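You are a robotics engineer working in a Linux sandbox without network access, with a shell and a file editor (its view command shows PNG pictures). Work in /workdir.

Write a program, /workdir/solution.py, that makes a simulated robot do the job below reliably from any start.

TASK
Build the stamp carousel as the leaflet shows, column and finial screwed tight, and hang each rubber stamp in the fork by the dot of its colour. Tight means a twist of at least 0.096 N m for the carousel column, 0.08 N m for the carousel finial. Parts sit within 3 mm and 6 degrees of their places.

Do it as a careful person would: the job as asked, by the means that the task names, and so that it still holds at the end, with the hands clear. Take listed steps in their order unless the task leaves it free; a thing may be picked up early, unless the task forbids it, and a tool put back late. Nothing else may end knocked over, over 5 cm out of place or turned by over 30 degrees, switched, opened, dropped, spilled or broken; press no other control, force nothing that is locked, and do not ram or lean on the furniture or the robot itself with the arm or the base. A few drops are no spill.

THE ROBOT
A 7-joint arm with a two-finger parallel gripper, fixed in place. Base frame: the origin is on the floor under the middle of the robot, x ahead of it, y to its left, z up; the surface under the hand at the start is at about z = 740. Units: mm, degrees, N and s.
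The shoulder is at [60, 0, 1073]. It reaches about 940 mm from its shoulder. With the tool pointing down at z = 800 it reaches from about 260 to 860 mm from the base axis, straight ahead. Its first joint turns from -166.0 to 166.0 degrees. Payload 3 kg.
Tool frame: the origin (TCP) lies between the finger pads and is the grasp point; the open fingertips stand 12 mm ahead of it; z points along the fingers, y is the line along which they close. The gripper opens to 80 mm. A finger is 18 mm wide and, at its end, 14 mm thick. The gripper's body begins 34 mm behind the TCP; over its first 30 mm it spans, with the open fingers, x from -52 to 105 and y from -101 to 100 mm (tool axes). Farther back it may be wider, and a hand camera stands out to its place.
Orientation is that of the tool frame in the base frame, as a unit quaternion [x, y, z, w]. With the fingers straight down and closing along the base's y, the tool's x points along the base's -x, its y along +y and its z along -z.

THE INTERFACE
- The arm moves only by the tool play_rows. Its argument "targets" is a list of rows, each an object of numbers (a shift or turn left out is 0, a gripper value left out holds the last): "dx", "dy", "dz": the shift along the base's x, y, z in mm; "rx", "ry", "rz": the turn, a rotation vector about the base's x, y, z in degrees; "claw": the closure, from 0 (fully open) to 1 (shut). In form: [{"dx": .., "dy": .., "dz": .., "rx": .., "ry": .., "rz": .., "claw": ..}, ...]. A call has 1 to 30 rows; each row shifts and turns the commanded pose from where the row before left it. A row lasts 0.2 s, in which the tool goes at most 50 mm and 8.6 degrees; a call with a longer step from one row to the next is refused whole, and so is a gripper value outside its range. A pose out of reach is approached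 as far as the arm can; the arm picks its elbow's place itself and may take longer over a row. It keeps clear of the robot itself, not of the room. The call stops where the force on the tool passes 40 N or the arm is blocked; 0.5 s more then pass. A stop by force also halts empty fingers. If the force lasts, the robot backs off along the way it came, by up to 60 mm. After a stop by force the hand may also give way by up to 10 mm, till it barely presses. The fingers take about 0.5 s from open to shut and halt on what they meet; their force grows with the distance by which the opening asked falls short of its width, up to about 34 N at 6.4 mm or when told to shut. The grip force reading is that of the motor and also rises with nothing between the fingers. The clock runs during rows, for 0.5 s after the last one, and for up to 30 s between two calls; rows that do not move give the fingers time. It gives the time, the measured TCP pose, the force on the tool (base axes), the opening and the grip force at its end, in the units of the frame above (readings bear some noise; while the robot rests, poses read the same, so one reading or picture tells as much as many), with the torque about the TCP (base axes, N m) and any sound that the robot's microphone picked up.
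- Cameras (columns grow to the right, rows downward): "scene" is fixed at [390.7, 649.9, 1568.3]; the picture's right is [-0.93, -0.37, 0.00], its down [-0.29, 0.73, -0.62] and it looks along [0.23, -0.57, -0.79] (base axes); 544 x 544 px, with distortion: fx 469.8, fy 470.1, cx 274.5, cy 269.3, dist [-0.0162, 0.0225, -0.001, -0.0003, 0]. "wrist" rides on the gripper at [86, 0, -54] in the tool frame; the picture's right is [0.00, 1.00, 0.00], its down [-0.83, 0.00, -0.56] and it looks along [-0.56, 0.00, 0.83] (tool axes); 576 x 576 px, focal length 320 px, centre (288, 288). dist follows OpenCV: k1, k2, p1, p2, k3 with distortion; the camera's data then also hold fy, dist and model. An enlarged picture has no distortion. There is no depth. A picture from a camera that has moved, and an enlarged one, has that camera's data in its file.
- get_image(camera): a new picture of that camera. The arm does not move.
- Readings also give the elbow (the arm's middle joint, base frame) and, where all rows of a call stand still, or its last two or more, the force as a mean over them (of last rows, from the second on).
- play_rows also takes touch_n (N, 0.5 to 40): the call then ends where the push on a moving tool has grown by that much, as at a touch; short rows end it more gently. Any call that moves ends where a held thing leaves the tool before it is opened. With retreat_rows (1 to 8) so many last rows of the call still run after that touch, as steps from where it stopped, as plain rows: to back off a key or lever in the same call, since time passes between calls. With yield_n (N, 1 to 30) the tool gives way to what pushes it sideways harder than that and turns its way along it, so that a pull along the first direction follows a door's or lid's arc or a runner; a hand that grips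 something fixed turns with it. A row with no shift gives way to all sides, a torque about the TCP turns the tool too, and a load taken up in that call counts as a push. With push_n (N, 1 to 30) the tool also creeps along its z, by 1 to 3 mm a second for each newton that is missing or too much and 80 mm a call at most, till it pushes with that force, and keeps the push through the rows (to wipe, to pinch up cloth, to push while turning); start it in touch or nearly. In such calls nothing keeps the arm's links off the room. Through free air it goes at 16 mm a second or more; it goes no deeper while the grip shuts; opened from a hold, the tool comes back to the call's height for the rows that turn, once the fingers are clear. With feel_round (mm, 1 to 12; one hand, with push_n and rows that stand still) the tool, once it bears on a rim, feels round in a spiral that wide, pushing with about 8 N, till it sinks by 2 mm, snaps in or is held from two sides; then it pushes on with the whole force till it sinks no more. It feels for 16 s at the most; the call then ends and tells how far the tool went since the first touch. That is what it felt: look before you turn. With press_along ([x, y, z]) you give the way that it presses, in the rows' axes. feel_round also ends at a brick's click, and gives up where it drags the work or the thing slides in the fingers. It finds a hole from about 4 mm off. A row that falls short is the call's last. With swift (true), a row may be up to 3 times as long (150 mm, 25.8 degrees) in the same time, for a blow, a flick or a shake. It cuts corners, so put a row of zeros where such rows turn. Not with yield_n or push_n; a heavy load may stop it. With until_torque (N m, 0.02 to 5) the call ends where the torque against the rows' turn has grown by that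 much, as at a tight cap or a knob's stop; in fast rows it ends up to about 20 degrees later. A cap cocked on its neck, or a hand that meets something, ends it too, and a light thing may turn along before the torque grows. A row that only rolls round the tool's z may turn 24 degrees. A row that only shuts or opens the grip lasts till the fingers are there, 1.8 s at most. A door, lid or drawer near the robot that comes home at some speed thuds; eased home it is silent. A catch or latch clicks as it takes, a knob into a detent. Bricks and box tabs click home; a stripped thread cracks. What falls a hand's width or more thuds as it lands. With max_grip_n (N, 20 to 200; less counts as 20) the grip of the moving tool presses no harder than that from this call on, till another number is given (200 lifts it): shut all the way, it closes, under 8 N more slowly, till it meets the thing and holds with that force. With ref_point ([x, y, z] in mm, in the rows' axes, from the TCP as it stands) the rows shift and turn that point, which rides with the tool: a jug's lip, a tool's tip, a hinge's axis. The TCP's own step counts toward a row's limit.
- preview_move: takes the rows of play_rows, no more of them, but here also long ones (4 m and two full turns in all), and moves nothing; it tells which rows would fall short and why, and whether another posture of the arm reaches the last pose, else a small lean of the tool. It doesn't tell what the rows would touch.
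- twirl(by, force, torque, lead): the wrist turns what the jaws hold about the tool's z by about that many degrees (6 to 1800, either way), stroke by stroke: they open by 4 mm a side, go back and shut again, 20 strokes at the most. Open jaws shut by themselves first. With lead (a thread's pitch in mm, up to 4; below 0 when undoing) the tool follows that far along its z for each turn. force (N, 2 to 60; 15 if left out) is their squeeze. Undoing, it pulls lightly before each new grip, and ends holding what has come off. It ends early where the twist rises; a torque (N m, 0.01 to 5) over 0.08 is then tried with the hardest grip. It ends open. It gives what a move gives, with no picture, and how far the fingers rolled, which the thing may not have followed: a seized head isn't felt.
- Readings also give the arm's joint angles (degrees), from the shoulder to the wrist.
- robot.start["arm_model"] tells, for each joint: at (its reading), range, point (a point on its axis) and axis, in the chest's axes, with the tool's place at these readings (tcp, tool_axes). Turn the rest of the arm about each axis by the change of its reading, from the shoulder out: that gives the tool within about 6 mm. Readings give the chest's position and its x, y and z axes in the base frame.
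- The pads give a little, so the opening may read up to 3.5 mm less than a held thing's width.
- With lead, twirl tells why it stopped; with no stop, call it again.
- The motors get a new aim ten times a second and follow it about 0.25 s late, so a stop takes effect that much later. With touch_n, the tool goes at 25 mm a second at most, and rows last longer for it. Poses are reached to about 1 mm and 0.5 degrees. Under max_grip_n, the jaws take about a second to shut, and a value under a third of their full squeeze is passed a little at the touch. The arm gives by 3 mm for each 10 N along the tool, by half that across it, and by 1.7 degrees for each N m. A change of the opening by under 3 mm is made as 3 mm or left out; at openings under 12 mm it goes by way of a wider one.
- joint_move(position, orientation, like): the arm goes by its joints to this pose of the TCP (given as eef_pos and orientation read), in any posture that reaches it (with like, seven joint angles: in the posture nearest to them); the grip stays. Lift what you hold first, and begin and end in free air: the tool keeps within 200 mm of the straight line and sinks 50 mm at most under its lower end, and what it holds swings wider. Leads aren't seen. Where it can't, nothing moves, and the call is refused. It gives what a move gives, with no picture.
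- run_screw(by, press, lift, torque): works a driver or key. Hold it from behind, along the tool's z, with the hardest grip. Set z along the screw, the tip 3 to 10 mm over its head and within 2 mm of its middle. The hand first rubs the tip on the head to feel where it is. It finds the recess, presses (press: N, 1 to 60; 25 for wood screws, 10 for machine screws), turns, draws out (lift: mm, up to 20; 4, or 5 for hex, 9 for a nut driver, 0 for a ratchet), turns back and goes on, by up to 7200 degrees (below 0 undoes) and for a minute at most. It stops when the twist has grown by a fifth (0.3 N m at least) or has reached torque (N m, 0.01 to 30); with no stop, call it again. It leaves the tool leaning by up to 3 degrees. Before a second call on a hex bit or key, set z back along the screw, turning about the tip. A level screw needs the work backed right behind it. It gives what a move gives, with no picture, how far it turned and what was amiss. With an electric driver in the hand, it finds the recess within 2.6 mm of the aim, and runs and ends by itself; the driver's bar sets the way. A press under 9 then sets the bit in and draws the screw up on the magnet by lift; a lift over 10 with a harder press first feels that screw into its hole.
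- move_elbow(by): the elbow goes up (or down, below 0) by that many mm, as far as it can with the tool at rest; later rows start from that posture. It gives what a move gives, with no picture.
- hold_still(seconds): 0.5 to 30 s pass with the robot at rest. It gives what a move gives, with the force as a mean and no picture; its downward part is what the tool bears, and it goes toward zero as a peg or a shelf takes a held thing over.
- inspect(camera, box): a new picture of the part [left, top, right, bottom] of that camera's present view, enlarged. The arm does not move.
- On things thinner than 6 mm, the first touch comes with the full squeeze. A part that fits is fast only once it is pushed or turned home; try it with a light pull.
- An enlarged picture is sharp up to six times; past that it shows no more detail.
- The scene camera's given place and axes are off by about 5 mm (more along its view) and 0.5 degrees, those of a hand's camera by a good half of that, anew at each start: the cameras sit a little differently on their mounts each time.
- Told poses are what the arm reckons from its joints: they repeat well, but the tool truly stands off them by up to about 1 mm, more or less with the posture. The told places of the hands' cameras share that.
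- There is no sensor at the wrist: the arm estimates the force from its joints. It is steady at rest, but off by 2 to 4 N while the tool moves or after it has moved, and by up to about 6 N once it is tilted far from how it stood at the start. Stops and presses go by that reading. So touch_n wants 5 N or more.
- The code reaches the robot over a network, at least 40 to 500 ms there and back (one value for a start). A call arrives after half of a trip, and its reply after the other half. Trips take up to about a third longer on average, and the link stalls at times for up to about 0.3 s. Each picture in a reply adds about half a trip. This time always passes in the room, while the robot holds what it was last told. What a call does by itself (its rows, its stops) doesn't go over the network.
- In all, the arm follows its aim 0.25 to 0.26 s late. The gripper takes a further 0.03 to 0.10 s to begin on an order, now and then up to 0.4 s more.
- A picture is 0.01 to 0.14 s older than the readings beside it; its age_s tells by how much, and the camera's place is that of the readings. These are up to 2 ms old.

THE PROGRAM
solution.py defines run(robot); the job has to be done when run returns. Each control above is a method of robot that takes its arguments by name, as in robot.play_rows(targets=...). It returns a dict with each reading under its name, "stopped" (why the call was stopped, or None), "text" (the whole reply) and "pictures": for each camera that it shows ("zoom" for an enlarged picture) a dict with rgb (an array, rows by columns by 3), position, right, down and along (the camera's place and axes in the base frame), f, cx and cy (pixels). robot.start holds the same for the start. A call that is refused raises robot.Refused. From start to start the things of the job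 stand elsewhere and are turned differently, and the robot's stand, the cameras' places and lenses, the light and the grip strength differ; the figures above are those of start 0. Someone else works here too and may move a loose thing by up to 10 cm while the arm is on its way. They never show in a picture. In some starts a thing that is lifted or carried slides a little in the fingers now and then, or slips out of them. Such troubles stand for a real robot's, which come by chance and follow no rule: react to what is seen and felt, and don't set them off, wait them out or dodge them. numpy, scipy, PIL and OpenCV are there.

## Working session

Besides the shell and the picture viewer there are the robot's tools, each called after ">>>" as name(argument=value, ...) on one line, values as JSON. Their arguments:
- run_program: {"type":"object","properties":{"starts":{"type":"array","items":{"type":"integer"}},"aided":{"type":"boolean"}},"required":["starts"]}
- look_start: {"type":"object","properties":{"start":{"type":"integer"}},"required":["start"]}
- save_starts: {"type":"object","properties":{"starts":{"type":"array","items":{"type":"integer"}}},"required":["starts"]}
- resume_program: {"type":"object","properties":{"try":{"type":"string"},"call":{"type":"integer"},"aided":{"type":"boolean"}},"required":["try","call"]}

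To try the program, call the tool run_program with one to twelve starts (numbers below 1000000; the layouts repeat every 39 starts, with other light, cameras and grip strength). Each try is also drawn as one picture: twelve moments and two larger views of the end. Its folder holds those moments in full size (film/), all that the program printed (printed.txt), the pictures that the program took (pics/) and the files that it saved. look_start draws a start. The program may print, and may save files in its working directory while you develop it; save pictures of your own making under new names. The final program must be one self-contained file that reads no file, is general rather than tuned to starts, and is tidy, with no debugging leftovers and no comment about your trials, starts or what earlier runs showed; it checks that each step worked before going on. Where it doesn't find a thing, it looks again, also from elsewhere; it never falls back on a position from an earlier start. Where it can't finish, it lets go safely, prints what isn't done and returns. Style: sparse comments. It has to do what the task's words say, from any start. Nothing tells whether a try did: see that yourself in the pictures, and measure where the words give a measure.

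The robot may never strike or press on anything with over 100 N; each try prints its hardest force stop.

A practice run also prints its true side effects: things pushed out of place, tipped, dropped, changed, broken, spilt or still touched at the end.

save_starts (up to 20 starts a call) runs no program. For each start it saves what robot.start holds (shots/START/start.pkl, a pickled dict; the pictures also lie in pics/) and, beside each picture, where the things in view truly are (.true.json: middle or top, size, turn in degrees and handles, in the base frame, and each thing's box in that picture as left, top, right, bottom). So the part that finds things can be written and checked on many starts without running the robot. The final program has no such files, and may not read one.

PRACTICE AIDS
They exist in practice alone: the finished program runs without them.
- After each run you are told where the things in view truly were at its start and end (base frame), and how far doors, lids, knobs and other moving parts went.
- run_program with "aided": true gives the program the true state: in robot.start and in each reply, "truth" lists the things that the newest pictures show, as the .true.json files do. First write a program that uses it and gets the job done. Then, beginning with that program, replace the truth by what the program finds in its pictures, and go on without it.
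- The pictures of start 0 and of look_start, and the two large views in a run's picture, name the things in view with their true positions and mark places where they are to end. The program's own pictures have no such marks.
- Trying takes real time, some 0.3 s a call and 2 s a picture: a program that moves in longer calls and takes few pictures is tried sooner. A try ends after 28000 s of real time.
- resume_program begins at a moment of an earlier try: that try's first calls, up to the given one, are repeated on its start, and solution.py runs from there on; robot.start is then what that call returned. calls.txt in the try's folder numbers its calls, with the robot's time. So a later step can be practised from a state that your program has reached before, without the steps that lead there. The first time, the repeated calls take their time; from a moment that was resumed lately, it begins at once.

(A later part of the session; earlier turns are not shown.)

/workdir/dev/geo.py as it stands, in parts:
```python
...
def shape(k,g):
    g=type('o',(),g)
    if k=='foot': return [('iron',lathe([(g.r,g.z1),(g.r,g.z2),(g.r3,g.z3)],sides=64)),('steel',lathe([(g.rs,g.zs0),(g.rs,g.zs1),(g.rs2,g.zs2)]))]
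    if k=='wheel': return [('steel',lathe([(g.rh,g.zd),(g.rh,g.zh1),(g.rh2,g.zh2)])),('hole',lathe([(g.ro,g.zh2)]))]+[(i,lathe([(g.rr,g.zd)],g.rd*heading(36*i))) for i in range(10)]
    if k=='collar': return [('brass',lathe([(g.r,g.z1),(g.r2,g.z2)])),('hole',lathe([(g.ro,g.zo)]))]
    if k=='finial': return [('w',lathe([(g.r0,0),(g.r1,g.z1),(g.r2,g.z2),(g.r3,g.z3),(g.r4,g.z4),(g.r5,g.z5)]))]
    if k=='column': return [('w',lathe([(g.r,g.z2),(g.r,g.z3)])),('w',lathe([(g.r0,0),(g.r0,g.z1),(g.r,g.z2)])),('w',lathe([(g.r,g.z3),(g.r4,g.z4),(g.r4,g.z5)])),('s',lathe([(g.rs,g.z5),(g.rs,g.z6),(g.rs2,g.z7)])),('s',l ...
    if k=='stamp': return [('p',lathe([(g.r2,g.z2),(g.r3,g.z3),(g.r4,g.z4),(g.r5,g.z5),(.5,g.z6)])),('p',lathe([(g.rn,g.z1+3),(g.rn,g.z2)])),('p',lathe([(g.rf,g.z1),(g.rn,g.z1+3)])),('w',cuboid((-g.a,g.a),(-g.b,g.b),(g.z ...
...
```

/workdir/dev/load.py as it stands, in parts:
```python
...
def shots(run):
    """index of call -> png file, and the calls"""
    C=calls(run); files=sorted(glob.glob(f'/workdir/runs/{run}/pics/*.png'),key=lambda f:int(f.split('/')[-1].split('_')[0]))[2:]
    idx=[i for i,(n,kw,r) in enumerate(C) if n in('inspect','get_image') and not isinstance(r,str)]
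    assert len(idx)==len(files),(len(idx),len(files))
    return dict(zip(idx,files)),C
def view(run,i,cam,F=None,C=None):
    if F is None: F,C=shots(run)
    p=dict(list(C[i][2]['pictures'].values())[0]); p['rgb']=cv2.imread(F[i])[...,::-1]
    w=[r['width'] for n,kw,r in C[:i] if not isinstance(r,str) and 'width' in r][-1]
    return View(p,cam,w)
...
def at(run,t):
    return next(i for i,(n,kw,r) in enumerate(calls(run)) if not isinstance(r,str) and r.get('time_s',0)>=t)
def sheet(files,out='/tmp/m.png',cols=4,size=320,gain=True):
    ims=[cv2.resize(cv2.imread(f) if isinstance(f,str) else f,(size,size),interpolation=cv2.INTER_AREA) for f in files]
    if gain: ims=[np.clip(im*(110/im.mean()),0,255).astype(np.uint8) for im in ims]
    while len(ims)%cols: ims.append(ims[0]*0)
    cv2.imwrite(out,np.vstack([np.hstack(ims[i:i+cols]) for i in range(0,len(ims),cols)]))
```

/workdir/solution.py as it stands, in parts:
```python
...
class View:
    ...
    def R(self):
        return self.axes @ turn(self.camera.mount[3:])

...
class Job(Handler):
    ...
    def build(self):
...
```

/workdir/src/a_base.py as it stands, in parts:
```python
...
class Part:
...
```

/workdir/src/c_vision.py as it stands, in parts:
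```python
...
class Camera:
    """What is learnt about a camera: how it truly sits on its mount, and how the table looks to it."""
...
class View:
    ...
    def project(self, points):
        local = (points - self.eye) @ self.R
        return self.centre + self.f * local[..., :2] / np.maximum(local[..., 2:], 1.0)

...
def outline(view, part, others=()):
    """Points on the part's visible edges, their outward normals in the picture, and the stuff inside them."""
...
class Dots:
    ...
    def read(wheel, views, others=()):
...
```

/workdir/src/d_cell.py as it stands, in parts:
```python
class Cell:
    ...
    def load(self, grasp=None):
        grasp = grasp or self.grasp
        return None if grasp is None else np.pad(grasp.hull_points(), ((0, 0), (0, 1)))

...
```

View /tmp/m.png

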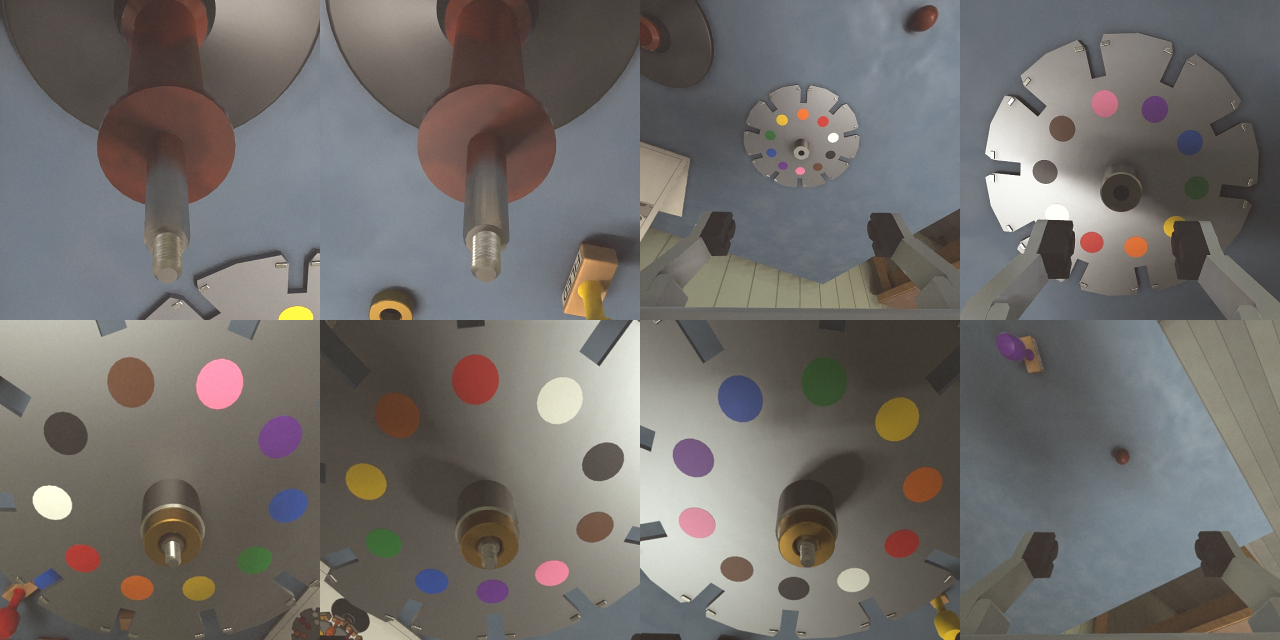

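```bash
cd /workdir && cat >> dev/load.py <<'E'
def overlay(v,parts,others=(),size=640):
    im=np.clip(v.rgb*(110/v.rgb.mean()),0,255).astype(np.uint8)[...,::-1].copy(); k=size/im.shape[0]
    im=cv2.resize(im,(size,size))
    for part in parts:
        s,n,_=outline(v,part,others)
        for u in v.project(s): cv2.circle(im,tuple(((u+.5)*k-.5).round().astype(int).tolist()),1,(0,255,0),-1)
    return im
E
python3 - <<'E'
exec(open('/workdir/dev/load.py').read())
import glob
F,C=shots('013_start20'); k=[i for i in F if i>150][:6]
sheet(['runs/013_start37/pics/127_wrist.png','runs/013_start0/pics/260_zoom.png','runs/013_start0/pics/263_zoom.png']+[F[i] for i in k][:5],size=400)
E
```

```text
(no output)
```

View /tmp/m.png

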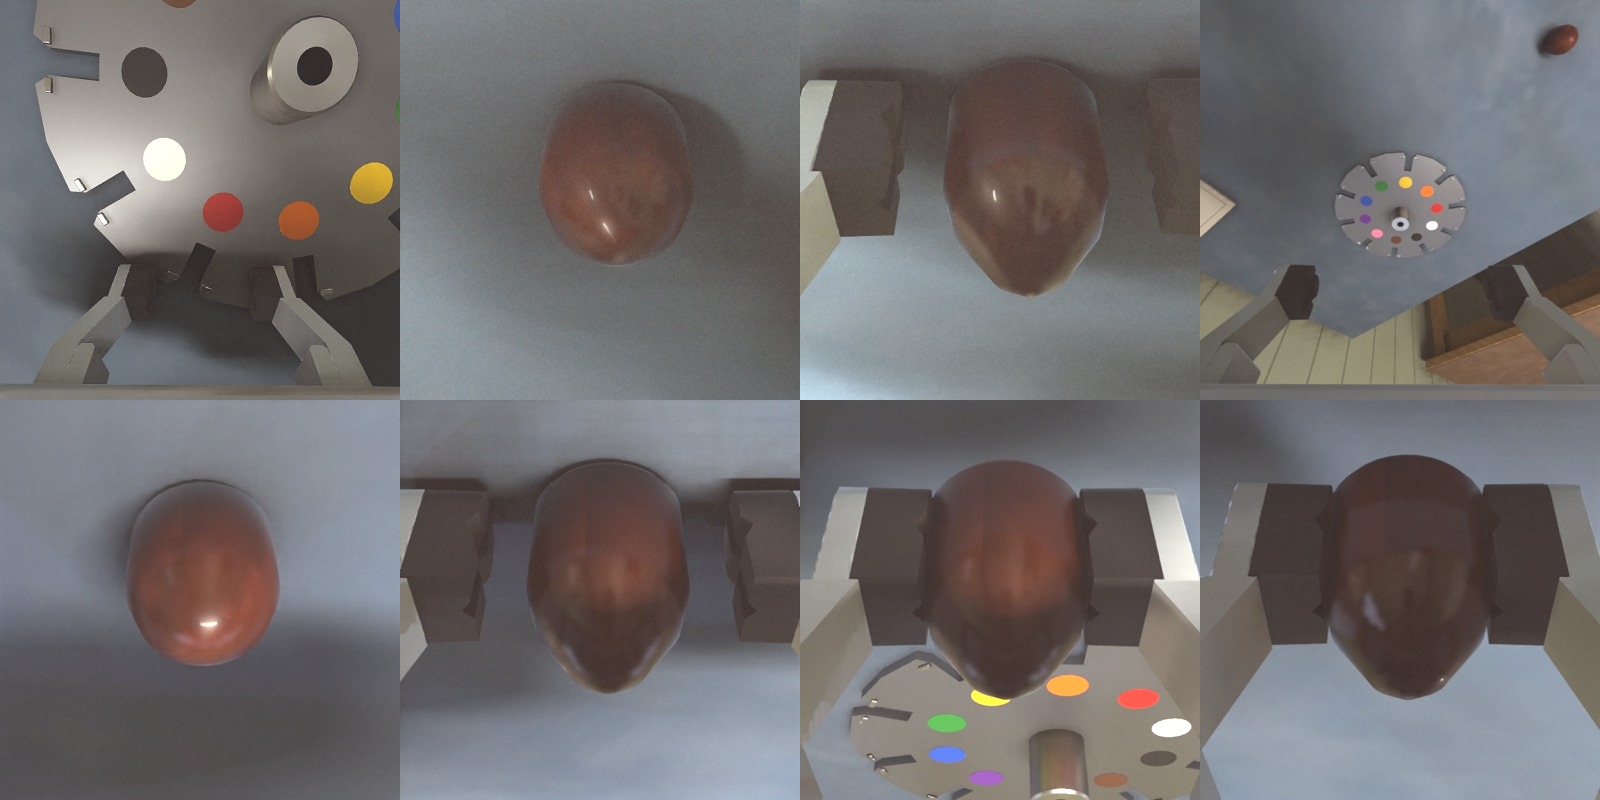

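```bash
cd /workdir && cat dev/ba.py | head -70; cat > dev/replay.py <<'E'
exec(open('/workdir/dev/load.py').read())
class Diverged(BaseException): pass
class Replay:
    class Refused(Exception): pass
    def __init__(self,run,stop=10**9):
        self.F,self.C=shots(run); self.start=self.C[0][2]; self.i=0; self.stop=stop
    def __getattr__(self,name):
        def call(**kw):
            self.i+=1
            if self.i>=min(len(self.C),self.stop): raise Diverged('end')
            n,k,r=self.C[self.i]
            if (n in('inspect','get_image'))!=(name in('inspect','get_image')) or (n not in('inspect','get_image') and n!=name): raise Diverged(f'{self.i} {n} {name}')
            if isinstance(r,str): raise self.Refused(r)
            if self.i in self.F:
                p=dict(list(r['pictures'].values())[0]); p['rgb']=cv2.imread(self.F[self.i])[...,::-1]
                r=dict(r,pictures={'zoom':p,'wrist':p})
            return r
        return call
def old(run):
    g={}; exec(open(f'/workdir/runs/{run}/solution.py').read(),g); return g
E
cat > /tmp/t.py <<'E'
exec(open('/workdir/dev/replay.py').read())
import io,contextlib
out={}
for run in ('013_start0','013_start4','013_start20','013_start37'):
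    g=old(run); rb=Replay(run); job=g['Job'](rb); data=[]
    for fn in ('settle','adjust'):
        pass
    oa=g['agreement']
    def ag(part,views,others=()):
        if len(views)<=3: data.append((rb.i,part.kind,part.colour,part.p.copy(),part.R.copy(),[getattr(v,'idx',None) for v in views],job.held is not None and job.held.name==part.name))
        return oa(part,views,others)
    g['agreement']=ag
    oi=g['View'].__init__
    def vi(self,*a,**k): oi(self,*a,**k); self.idx=rb.i
    g['View'].__init__=vi
    with contextlib.redirect_stdout(io.StringIO()):
        try: job.build()
        except Diverged as e: print(e)
    print(run,rb.i,len(rb.C),job.camera.mount,job.camera.table_tone,job.table)
    out[run]=(job.camera.mount,job.camera.table_tone,job.table,data)
pickle.dump(out,open('/workdir/dev/fits013.pkl','wb'))
E
time python3 /tmp/t.py
```

```text
exec(open('geo.py').read().split("if __name__")[0])
from scipy.spatial import cKDTree
starts=[0,1,4,9,20,28,37]
idx={}
def slot(key,n,sig):
    if key not in idx:
        idx[key]=np.arange(len(SIG),len(SIG)+n); SIG.extend(np.broadcast_to(sig,n))
    return idx[key]
SIG=[]; obs=[]; poses={}; mounts={}; shifts={}
G['stamp'].update(r2=8.5,z2=44,z3=47,r3=12,r4=12,z4=63,z5=70)
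G0={k:dict(v) for k,v in G.items()}
for k in G: slot(k,len(G[k]),1.0)
for s in starts:
    log,T=load(s); mounts[s]=np.zeros(6); slot(s,6,[3,3,3,.4,.4,.4])
    for i,(tag,p) in enumerate(log):
        if tag=='wheel': tag='carousel wheel'
        if tag in T:
            if (s,tag) not in poses:
                pp,R=pose0(T[tag])
                if 'wheel' in tag: R=R@turn(Z,18)
                poses[s,tag]=[pp,R]; lying=R[2,2]<.5
                slot((s,tag),6,[3,3,2 if lying else .01]+([1.,1,3] if lying else [.01,.01,3]))
            v=View(p,mounts[s],80); obs.append((s,tag,v,i)); slot((s,i),3,.25)
N=len(SIG); SIG=np.array(SIG); tot=np.zeros(N)
def dense(k,g,pi):
    V=shape(k,g)[pi][1]; return V
for it,reach in enumerate([4,4,3,2,2,1.5,1,1,.8,.6,.6,.6]):
    H=np.diag(1/SIG**2); b=-tot/SIG**2; stats={}
    dV={k:[np.stack([ (shape(k,{**G[k],n:G[k][n]+1})[pi][1]-V) for n in G[k]],-1) for pi,(s_,V) in enumerate(shape(k,G[k]))] for k in G}
    for s,tag,v,i in obs:
        k=kind(tag); pp,R=poses[s,tag]; pcs=[(m,V@R.T+pp) for m,V in shape(k,G[k])]
        P,n,o=outline(v,pcs,spacing=1.0 if k not in('foot','wheel') else 2)
        if len(P)<10: continue
        uv=v.project(P); sc=v.scale(pp); d,sure=edges(v,uv,n,reach*sc)
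        g=np.stack([((v.project(P+.01*e)-uv)*n).sum(1)/.01 for e in np.eye(3)],1)
        D=np.zeros((len(P),3,len(G[k])))
        for pi in set(o):
            h=Hull(v,pcs[pi][1]); V=pcs[pi][1]; A,B=V[h.first],V[h.second]; Q=P[o==pi][:,None]
            t=np.clip(((Q-A)*(B-A)).sum(2)/((B-A)**2).sum(1),0,1); j=np.linalg.norm(A+t[...,None]*(B-A)-Q,axis=2).argmin(1); t=t[np.arange(len(j)),j][:,None,None]
            D[o==pi]=dV[k][pi][h.first[j]]*(1-t)+dV[k][pi][h.second[j]]*t
        J=np.hstack([np.einsum('ni,nik->nk',g@R,D)*(it>=3),-g@v.axes,-np.radians(np.cross(P-v.eye,g))@v.axes,g,np.radians(np.cross(P-pp,g)),-g])/sc
        ii=np.r_[idx[k],idx[s],idx[s,tag],idx[s,i]]; d=d/sc
        w=sure/(1+(d/(.3*reach))**2)**2/.3**2
        H[np.ix_(ii,ii)]+=J.T@(J*w[:,None]); b[ii]+=J.T@(w*d)
        stats.setdefault(k,[]).append(((abs(d)<.3)*sure).mean())
    x=np.linalg.solve(H,b); tot+=x
    for k in G:
        for n,dx in zip(G[k],x[idx[k]]): G[k][n]+=dx
    for s in starts: mounts[s]+=x[idx[s]]
    for key,pr in poses.items(): pr[0]=pr[0]+x[idx[key]][:3]; pr[1]=turn(x[idx[key]][3:])@pr[1]
    for s,tag,v,i in obs: v.told+=x[idx[s,i]]
print({k:round(np.mean(v),2) for k,v in stats.items()})
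for k in G: print(k,{n:round(float(x),2) for n,x in G[k].items()})
for s in starts:
    print(s,mounts[s],np.std([tot[idx[s,i]] for s_,_,_,i in obs if s_==s],0),[np.round(tot[idx[key]][:2],1).tolist() for key in poses if key[0]==s and 'col' not in key[1]])
    print('   col',poses[s,'carousel column'][0],poses[s,'carousel column'][1][:,2])
pickle.dump((G,poses,mounts),open('ba.pkl','wb'))
ims=[]
for s,tag,v,i in obs:
    if s==0:
        pp,R=poses[s,tag]; ims.append(draw(v,[(m,V@R.T+pp) for m,V in shape(kind(tag),G[kind(tag)])]))
ims=[ims[i] for i in (4,5,6,10,0,1,2,3)]
cv2.imwrite('../pics/m.png',cv2.resize(np.hstack(ims[:4]),(1600,400),interpolation=cv2.INTER_AREA)[...,::-1])
013_start0 682 683 [-4.98  0.75  1.95  0.12  0.38  0.3 ] [ 4.56 -0.09  0.01] 739.2604720177914
013_start4 280 281 [-0.8   0.74  1.33 -0.09 -0.12  0.13] [ 4.72 -0.15 -0.01] 739.7138814414036
013_start20 996 997 [-1.21 -1.   -2.19  0.02  0.08 -0.15] [ 4.55 -0.1  -0.01] 739.6206873777002
013_start37 816 817 [-0.89 -0.68 -1.74  0.2  -0.1  -0.38] [ 4.65 -0.12 -0.  ] 739.9683730080101
real	3m14.026s
user	3m11.124s
sys	0m4.035s
```

```bash
cd /workdir && cat > /tmp/t.py <<'E'
exec(open('/workdir/dev/load.py').read())
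D=pickle.load(open('/workdir/dev/fits013.pkl','rb')); ims=[]
def get(run,kind,held,n,skip=0):
    mount,tone,table,data=D[run]; cam=Camera(); cam.mount,cam.table_tone=mount,tone
    F,C=shots(run); out=[]
    for i,k,col,p,R,idx,h in data:
        if k==kind and h==held and C[idx[0]][0]=='inspect' and i>20:
            part=Part(k,col).at(p,R)
            for j in idx: out.append((part,view(run,j,cam,F,C)))
    return out[skip:skip+n]
for a in (('013_start20','finial',False,2),('013_start20','finial',True,1),('013_start0','foot',False,2),('013_start0','column',False,3,2)):
    for part,v in get(*a): ims.append(overlay(v,[part],size=420))
sheet(ims,size=420,gain=False)
E
python3 /tmp/t.py
```

```text
(no output)
```

View /tmp/m.png

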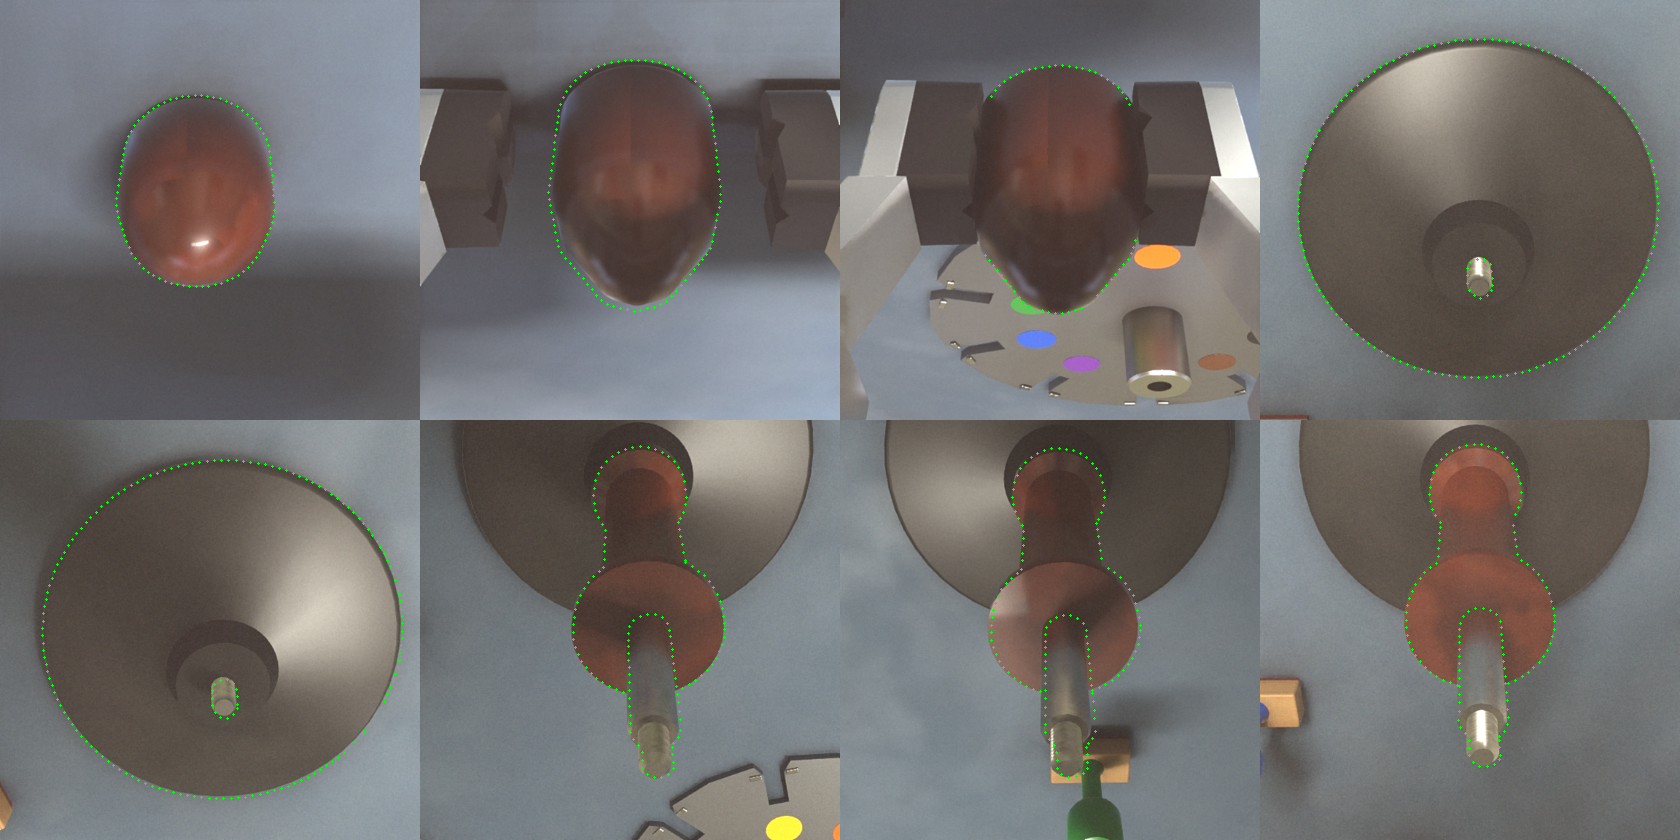

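```bash
cd /workdir && wc -l src/*.py && cat src/a_base.py src/b_arm.py
```

```text
  200 src/a_base.py
  149 src/b_arm.py
  375 src/c_vision.py
  226 src/d_cell.py
  247 src/e_handle.py
  351 src/f_job.py
 1548 total
"""Builds the stamp carousel and hangs the stamps. Units: mm, degrees, N."""
import copy
import itertools

import cv2
import numpy as np
from scipy.ndimage import gaussian_filter1d
from scipy.optimize import linear_sum_assignment
from scipy.spatial.transform import Rotation

X, Y, Z = np.eye(3)
DOWN = np.diag([-1.0, 1.0, -1.0])


def turn(axis, degrees=1.0):
    return cv2.Rodrigues(np.radians(np.asarray(axis, float) * degrees))[0]


def rotvec(R):
    return np.degrees(Rotation.from_matrix(R).as_rotvec())


def norm(v):
    return float(np.linalg.norm(v))


def unit(v):
    return np.asarray(v, float) / max(norm(v), 1e-9)


def flat(v):
    return np.array([v[0], v[1], 0.0])


def heading(degrees):
    return np.array([np.cos(np.radians(degrees)), np.sin(np.radians(degrees)), 0.0])


def bearing(v):
    return float(np.degrees(np.arctan2(v[1], v[0])))


def wrap(degrees):
    return (degrees + 180.0) % 360.0 - 180.0


def swing(a, b):
    """The shortest rotation that takes direction a to direction b."""
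    axis = np.cross(a, b)
    return turn(unit(axis), np.degrees(np.arctan2(norm(axis), a @ b)))


def tool(facing, lean=0.0):
    """Fingers down, camera looking along `facing`, fingertips swung that way by `lean`."""
    return turn(Z, facing) @ turn(Y, -lean) @ DOWN


def lathe(profile, at=(0, 0), sides=36):
    angles = np.linspace(0, 2 * np.pi, sides, endpoint=False)
    return np.vstack([np.c_[at[0] + r * np.cos(angles), at[1] + r * np.sin(angles), np.full(sides, z)]
                      for r, z in profile])


def cuboid(xs, ys, zs):
    return np.array(list(itertools.product(xs, ys, zs)), float)


def ring(radius, height, count=8, phase=0.0):
    return [radius * heading(phase + 360 * i / count) + height * Z for i in range(count)]


# The hand, in the tool frame. Finger shapes are for the +y finger of shut jaws.
LENS = np.array([86.0, 0.0, -53.6])
LENS_AXES = turn(Y, -34.22) @ np.array([Y, -X, Z]).T
FINGER_SHAPES = [cuboid((-9.5, 9.5), (0, 14.5), (-7, 12.5)),
                 np.vstack([cuboid((-10, 10), (7, 15), (-6,)), cuboid((-12, 12), (8, 26), (-24, -36))])]
PALM_FACE = cuboid((-18, 18), (-100, 100), (-60, -34))
FINGER_BALLS = np.array([(x, y, z, 4.0) for x in (-5, 5) for y, z in
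                         ((4, 8), (10, 8), (4, -2), (10, -2), (14, -11), (18, -18), (21, -25), (21, -32))])
HAND_BALLS = np.array([(0, y, z, r) for y in range(-84, 85, 14) for z, r in ((-53, 20), (-76, 24), (-100, 24))]
                      + [(-43, y, z, 11) for y in (-9, 9) for z in (-54, -65, -76)]
                      + [(95, 0, -66, 22), (72, 0, -76, 10), (56, 0, -83, 10), (40, 0, -90, 10)]
                      + [(0, 0, z, 48) for z in (-135, -165, -200, -235)]
                      + [(*v, 26) for v in ring(66, -130)], float)

# Log brightness, log red over blue and log greenness, each less that of the table top.
PAINTS = {"white": (0.65, 0.23, 0.02), "black": (-0.7, 0.31, -0.04), "yellow": (0.15, 1.55, 0.52),
          "orange": (-0.15, 1.52, 0.04), "red": (-0.3, 1.32, -0.47), "brown": (-0.45, 0.7, -0.05),
          "pink": (0.35, 0.5, -0.37), "purple": (-0.2, -0.03, -0.58), "blue": (-0.15, -0.72, -0.16),
          "green": (-0.28, 0.19, 0.6)}
TONES = dict(PAINTS, beech=(-0.05, 0.8, 0.04), walnut=(-0.42, 0.7, -0.11), brass=(0.0, 0.95, 0.15),
             iron=(-0.5, 0.28, -0.01), steel=(0.05, 0.26, 0.01), paper=(0.6, 0.36, 0.05))
GREY = np.array([0.25, 0.0])

STUD_TOP, BOSS_TOP = 42.0, 28.0
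COLUMN_LENGTH, FLANGE_TOP, SPINDLE_TOP = 150.6, 100.0, 139.6
PLATE, HUB_TOP, COLLAR_HEIGHT = 3.6, 29.5, 8.5
DOT_RADIUS, SEAT_RADIUS, RIM_RADIUS = 58.0, 82.0, 104.0
KNOB_BASE = 46.2
CLEAR_HEIGHT = 85.0  # over the tops of standing stamps
LIFT = 9.0  # of a knob over the wheel, to pass the bumps of its fork

# Convex pieces as (stuff, corners); later ones are drawn over earlier ones.
SHAPES = {
    "foot": [("iron", lathe([(65.7, 1.8), (65.7, 5.7), (63.7, 8.6)], sides=72)),
             ("steel", lathe([(4, BOSS_TOP), (4, 39), (2.8, STUD_TOP)]))],
    "column": [("walnut", lathe([(15.9, 0), (15.9, 5), (11.35, 10)])),
               ("walnut", lathe([(11.35, 10), (11.35, 87.6)])),
               ("walnut", lathe([(11.35, 87.6), (17.85, 95.8), (17.85, FLANGE_TOP)])),
               ("steel", lathe([(4.9, FLANGE_TOP), (4.9, 138.3), (4.3, SPINDLE_TOP)])),
               ("steel", lathe([(2.8, SPINDLE_TOP), (2.8, 149.3), (1.5, COLUMN_LENGTH)]))],
    "wheel": [("dot", lathe([(9.47, PLATE)], at)) for at in ring(DOT_RADIUS, 0, 10)]
             + [("steel", lathe([(14, PLATE), (14, 27.4), (13, HUB_TOP)])), ("hole", lathe([(5.28, HUB_TOP)]))],
    "collar": [("brass", lathe([(11.9, 7.6), (11.6, 8.3)])), ("hole", lathe([(5.34, 7.7)]))],
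    "finial": [("walnut", lathe([(11.8, 0), (12.4, 1.6), (12.45, 15.4), (10.5, 21.9), (5, 28.1), (1, 30)]))],
    "stamp": [("beech", cuboid((-18.8, 18.8), (-8.8, 8.8), (2.5, 15.1))),
              ("paint", lathe([(6.45, 15.1), (4.47, 18.1)])), ("paint", lathe([(4.47, 18), (4.47, 46)])),
              ("paint", lathe([(9, 44.5), (11.95, 49.2), (11.97, 63.3), (9, 69.4), (0.5, 71.3)]))],
    "leaflet": [("paper", np.array([(x, y, z) for x, z in ((0, 2), (150, 266)) for y in (-212, 212)], float))],
}
# Cylinders (radius, bottom, top) that enclose each kind of part.
SOLIDS = {
    "foot": [(66, 0, 10), (42, 0, 16), (21, 0, BOSS_TOP), (4, 0, STUD_TOP)],
    "column": [(16, 0, 9), (11.5, 0, 90), (18, 90, FLANGE_TOP), (5, 0, COLUMN_LENGTH)],
    "wheel": [(RIM_RADIUS, 0, 6), (14, 0, HUB_TOP)],
    "collar": [(12, 0, COLLAR_HEIGHT)],
    "finial": [(12.5, 0, 30)],
    "stamp": [(21, 0, 15), (6, 0, 45), (12, 45, 72)],
}
# Ways of resting on the table: attitude, height of the origin, period of the yaw.
RESTS = {
    "foot": [(np.eye(3), 0, 0)],
    "column": [(turn(Y, 88.3), 14.5, 360), (np.eye(3), 0, 0)],
    "wheel": [(np.eye(3), 0, 36)],
    "collar": [(np.eye(3), 0, 0)],
    "finial": [(np.eye(3), 0, 0), (turn(Y, 90), 12.4, 360)],
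    "stamp": [(np.eye(3), 0, 180), (turn(Y, 86) @ turn(Z, 90), 8.7, 360), (turn(Y, 98), 19, 360)],
    "leaflet": [(np.eye(3), 0, 360)],
}
# Where each kind is gripped: height of the pads' middle, and the diameter there.
GRIPS = {"column": (120, 9.8), "wheel": (17, 28), "collar": (4, 24), "finial": (9, 25), "stamp": (59, 24)}
# Points where a part's colour should show (weight over 0) or should not (under 0).
MARKS = {
    "foot": [("iron", v, 1) for v in ring(50, 11) + ring(30, 16, 4)] + [("table", v, 1) for v in ring(82, 0, 12)],
    "column": [("walnut", z * Z, 1) for z in (8, 25, 42, 59, 76, 93)] + [("steel", z * Z, 0.5) for z in (112, 130)]
              + [("walnut", v, -0.5) for v in cuboid((0,), (-26, 26), (20, 50, 80))]
              + [("walnut", z * Z, -0.5) for z in (-18, 125)],
    "wheel": [("dot", v, 1) for v in ring(DOT_RADIUS, PLATE, 10)]
             + [("dot", v, -0.5) for v in ring(DOT_RADIUS, PLATE, 10, 18) + ring(86, PLATE, 10, 18)],
    "collar": [("brass", v, 1) for v in ring(8.5, 8)] + [("brass", v, -1) for v in ring(19, 8)],
    "finial": [("walnut", v, 1) for v in ring(5, 15, 4)] + [("walnut", v, -0.5) for v in ring(23, 15)],
    "stamp": [("paint", v, 1) for v in ring(5, 58, 4)] + [("paint", v, -0.5) for v in ring(25, 58)]
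             + [("beech", v, 0.7) for v in cuboid((-13, 13), (0,), (12,))],
    "leaflet": [("paper", np.array([0.57 * z, y, z]), 1) for z in (10, 45) for y in (-196, -150, -25, 25, 150, 196)]
               + [("paper", np.array([-18.0, y, 0]), -1) for y in (-196, -100, 0, 100, 196)]
               + [("paper", np.array([0.57 * z, y, z]), -1) for z in (10, 45) for y in (-230, 230)],
}


class Trouble(Exception):
    """A step did not go as planned and may be tried again."""


class Part:
    def __init__(self, kind, colour=None):
        self.kind, self.colour = kind, colour
        self.name = f"{colour} {kind}" if colour else kind
        self.p, self.R = None, np.eye(3)
        self.fitted = False
        self.label_known = False  # once it is, a stamp's label is on its +y side

    def at(self, p, R=None):
        other = copy.copy(self)
        other.p, other.R = np.array(p, float), self.R if R is None else R
        return other

    def world(self, local):
        return self.p + np.asarray(local, float) @ self.R.T

    @property
    def upright(self):
        return self.R[2, 2] > 0.96

    @property
    def middle(self):
        return self.world(Z * max(points[:, 2].max() for _, points in SHAPES[self.kind]) / 2)

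    def pieces(self):
        return [(self.colour if stuff == "paint" else stuff, self.world(points)) for stuff, points in SHAPES[self.kind]]

    def distance(self, points):
        x, y, z = ((points - self.p) @ self.R).T
        if self.kind == "leaflet":
            return np.max([0.492 * z - 0.871 * x - 4, abs(y) - 218, z - 270, x - 200], axis=0)
        gaps = [np.stack([np.hypot(x, y) - r, np.maximum(low - z, z - high)]) for r, low, high in SOLIDS[self.kind]]
        return np.min([np.linalg.norm(np.maximum(g, 0), axis=0) + np.minimum(g.max(0), 0) for g in gaps], axis=0)

    def hull_points(self):
        return self.world(np.vstack([lathe([(r, z)], sides=int(6 + r / 3)) for r, low, high in SOLIDS[self.kind]
                                     for z in np.linspace(low, high, 2 + int((high - low) / 20))]))


class Arm:
    """Kinematics of the arm, from the model that the robot gives at the start."""

    def __init__(self, start):
        model = start["arm_model"]
        axes = np.array(start["chest axes"], float).T
        origin = np.array(start["chest position"], float)
        self.zero = np.array(model["at"], float)
        self.low, self.high = np.array(model["range"], float).T + [[6], [-6]]
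        self.low[3] = 30.0  # the elbow is straight just short of this
        self.points = np.array(model["point"], float) @ axes.T + origin
        self.axes = np.array([unit(axes @ a) for a in model["axis"]])
        self.tcp = axes @ model["tcp"] + origin
        self.frame = Rotation.from_matrix(axes @ np.array(model["tool_axes"], float).T).as_matrix()
        self.base = flat(self.points[0])

    def forward(self, q):
        R, t, points, axes = np.eye(3), np.zeros(3), [], []
        for point, axis, angle in zip(self.points, self.axes, q - self.zero):
            points.append(R @ point + t)
            axes.append(R @ axis)
            R = R @ turn(axis, angle)
            t = points[-1] - R @ point
        return R @ self.tcp + t, R @ self.frame, np.array(points), np.array(axes)

    def solve(self, p, R, q, relax=0):
        """Joint angles near q for a tool pose, or None. For `relax` steps the elbow is drawn upright."""
        q = np.array(q, float)
        for i in range(40):
            tcp, frame, points, axes = self.forward(q)
            error = np.r_[(p - tcp) / 300, cv2.Rodrigues(R @ frame.T)[0].ravel()]
            if norm(error) < 1.5e-3 and i >= relax:
                return q
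            J = np.vstack([np.cross(axes, tcp - points).T / 300, axes.T])
            error *= min(1, 0.4 / max(norm(error), 1e-9))
            pull = np.zeros(7)
            pull[2] = -0.8 * np.radians(q[2]) * (i < relax)
            for _ in range(2):
                inverse = J.T @ np.linalg.inv(J @ J.T + 1e-3 * np.eye(6))
                step = np.degrees(inverse @ (error - J @ pull) + pull)
                stuck = (q + step < self.low) | (q + step > self.high)
                if not stuck.any():
                    break
                J[:, stuck] = 0
            q = np.clip(q + step * min(1, 25 / max(abs(step).max(), 1e-9)), self.low, self.high)
        return None

    def posture(self, p, R):
        """An elbow-up posture for a tool pose, or None."""
        if norm(p - 207 * R[:, 2] - self.points[0]) > 812:
            return None
        azimuth, middle = bearing(p - self.base), (self.low[6] + self.high[6]) / 2
        roll = middle + wrap(azimuth - bearing(R[:, 1]) + 90 - middle)
        q = self.solve(p, R, [azimuth, 15, 0, 115, 0, 50, roll], relax=8)
        return q if q is not None and abs(q[2]) < 60 and q[3] > 44 and abs(q[4]) < 125 else None

    def strain(self, q):
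        """How awkward a posture is: small in the middle of the joints' ranges."""
        edges = np.minimum(q - self.low, self.high - q)
        return np.maximum(30 - edges, 0).sum() / 3 + abs(q[4]) / 15 + max(25 - q[5], 0) / 3

    def balls(self, q):
        """Balls (x, y, z, radius) that enclose the forearm and the wrist."""
        _, _, points, axes = self.forward(q)
        elbow, wrist = points[3], points[5]
        spine = [(*(wrist + share * (elbow - wrist)), 66) for share in np.linspace(0, 1, 7)]
        cheeks = [(*(wrist + share * (elbow - wrist) + side * axes[5]), 52) for side in (-70, 70) for share in (0, 0.2)]
        return np.array(spine + cheeks + [(*(wrist + points[6]) / 2, 62)])


class Hand:
    """The robot's controls, in absolute poses."""

    def __init__(self, robot):
        self.robot, self.arm, self.camera = robot, Arm(robot.start), Camera()
        self.note(robot.start)

    def note(self, reply, aim=None):
        self.reply, self.stopped = reply, reply["stopped"]
        self.p, self.R = np.array(reply["eef_pos"], float), Rotation.from_quat(reply["orientation"]).as_matrix()
        self.q, self.width = np.array(reply["joint angles"], float), reply["width"]
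        self.force = np.array(reply["wrist_force"], float)
        self.arrived = aim is not None and not self.stopped and norm(aim[0] - self.p) < 6
        self.aim = aim if self.arrived else (self.p, self.R)
        return self.arrived

    def call(self, control, aim=None, **arguments):
        try:
            return self.note(getattr(self.robot, control)(**arguments), aim)
        except self.robot.Refused as refusal:
            raise Trouble(f"{control} was refused: {refusal}") from None

    def follow(self, poses, **options):
        for first in range(0, len(poses), 30):
            rows, (p, R) = [], self.aim
            for next_p, next_R in poses[first:first + 30]:
                change = np.r_[next_p - p, rotvec(next_R @ R.T)]
                rows.append(dict(zip(("dx", "dy", "dz", "rx", "ry", "rz"), change.tolist())))
                p, R = next_p, next_R
            if not self.call("play_rows", (p, R), targets=rows, **options):
                return False
        return True

    def line(self, p, R=None, speed=120, **options):
        start_p, start_R = self.aim
        spin = rotvec((start_R if R is None else R) @ start_R.T)
        count = 1 + int(max(norm(p - start_p) / (0.2 * speed), norm(spin) / 7))
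        steps = [0.4] + [1] * (count - 1) + [0.6, 0.25] if speed > 30 else [1] * count
        shares = np.cumsum(steps) / sum(steps)
        return self.follow([(start_p + s * (p - start_p), turn(s * spin) @ start_R) for s in shares], **options)

    def shift(self, by, speed=120, **options):
        return self.line(self.aim[0] + by, None, speed, **options)

    def orbit(self, centre, angle, rate=20, sink=0.0, **options):
        """Turns the tool about the upright line through `centre`."""
        start_p, start_R = self.aim
        steps = [0.25, 0.6] + [1] * (1 + int(abs(angle) / (0.2 * rate))) + [0.7, 0.4, 0.2, 0.1]
        shares = np.cumsum(steps) / sum(steps)
        return self.follow([(centre + turn(Z, s * angle) @ (start_p - centre) - s * sink * Z,
                             turn(Z, s * angle) @ start_R) for s in shares], **options)

    def joints(self, p, R, q):
        return self.call("joint_move", (p, R), position=p.tolist(),
                         orientation=Rotation.from_matrix(R).as_quat().tolist(), like=q.tolist())

    def jaws(self, width):
        self.call("play_rows", self.aim, targets=[{"claw": float(np.clip(1 - width / 80, 0, 1))}])

    def rest(self, seconds=0.5):
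        self.call("hold_still", self.aim, seconds=seconds)

    def picture(self):
        return View(self.robot.get_image(camera="wrist")["pictures"]["wrist"], self.camera, self.width)

    def close_up(self, points, margin=10):
        """An enlarged picture that takes in the given points."""
        local = ((points - self.p) @ self.R - LENS) @ LENS_AXES
        depth = np.maximum(local[:, 2:], 30)
        uv, pad = 288 + 320 * local[:, :2] / depth, 320 * margin / depth
        low, high = np.clip((uv - pad).min(0), 0, 576), np.clip((uv + pad).max(0), 0, 576)
        half = int(np.clip((high - low).max() / 2, 56, 288))
        if half > 260:
            return self.picture()
        u, v = np.clip((low + high) / 2, half, 576 - half).astype(int).tolist()
        reply = self.robot.inspect(camera="wrist", box=[u - half, v - half, u + half, v + half])
        return View(reply["pictures"]["zoom"], self.camera, self.width)
```

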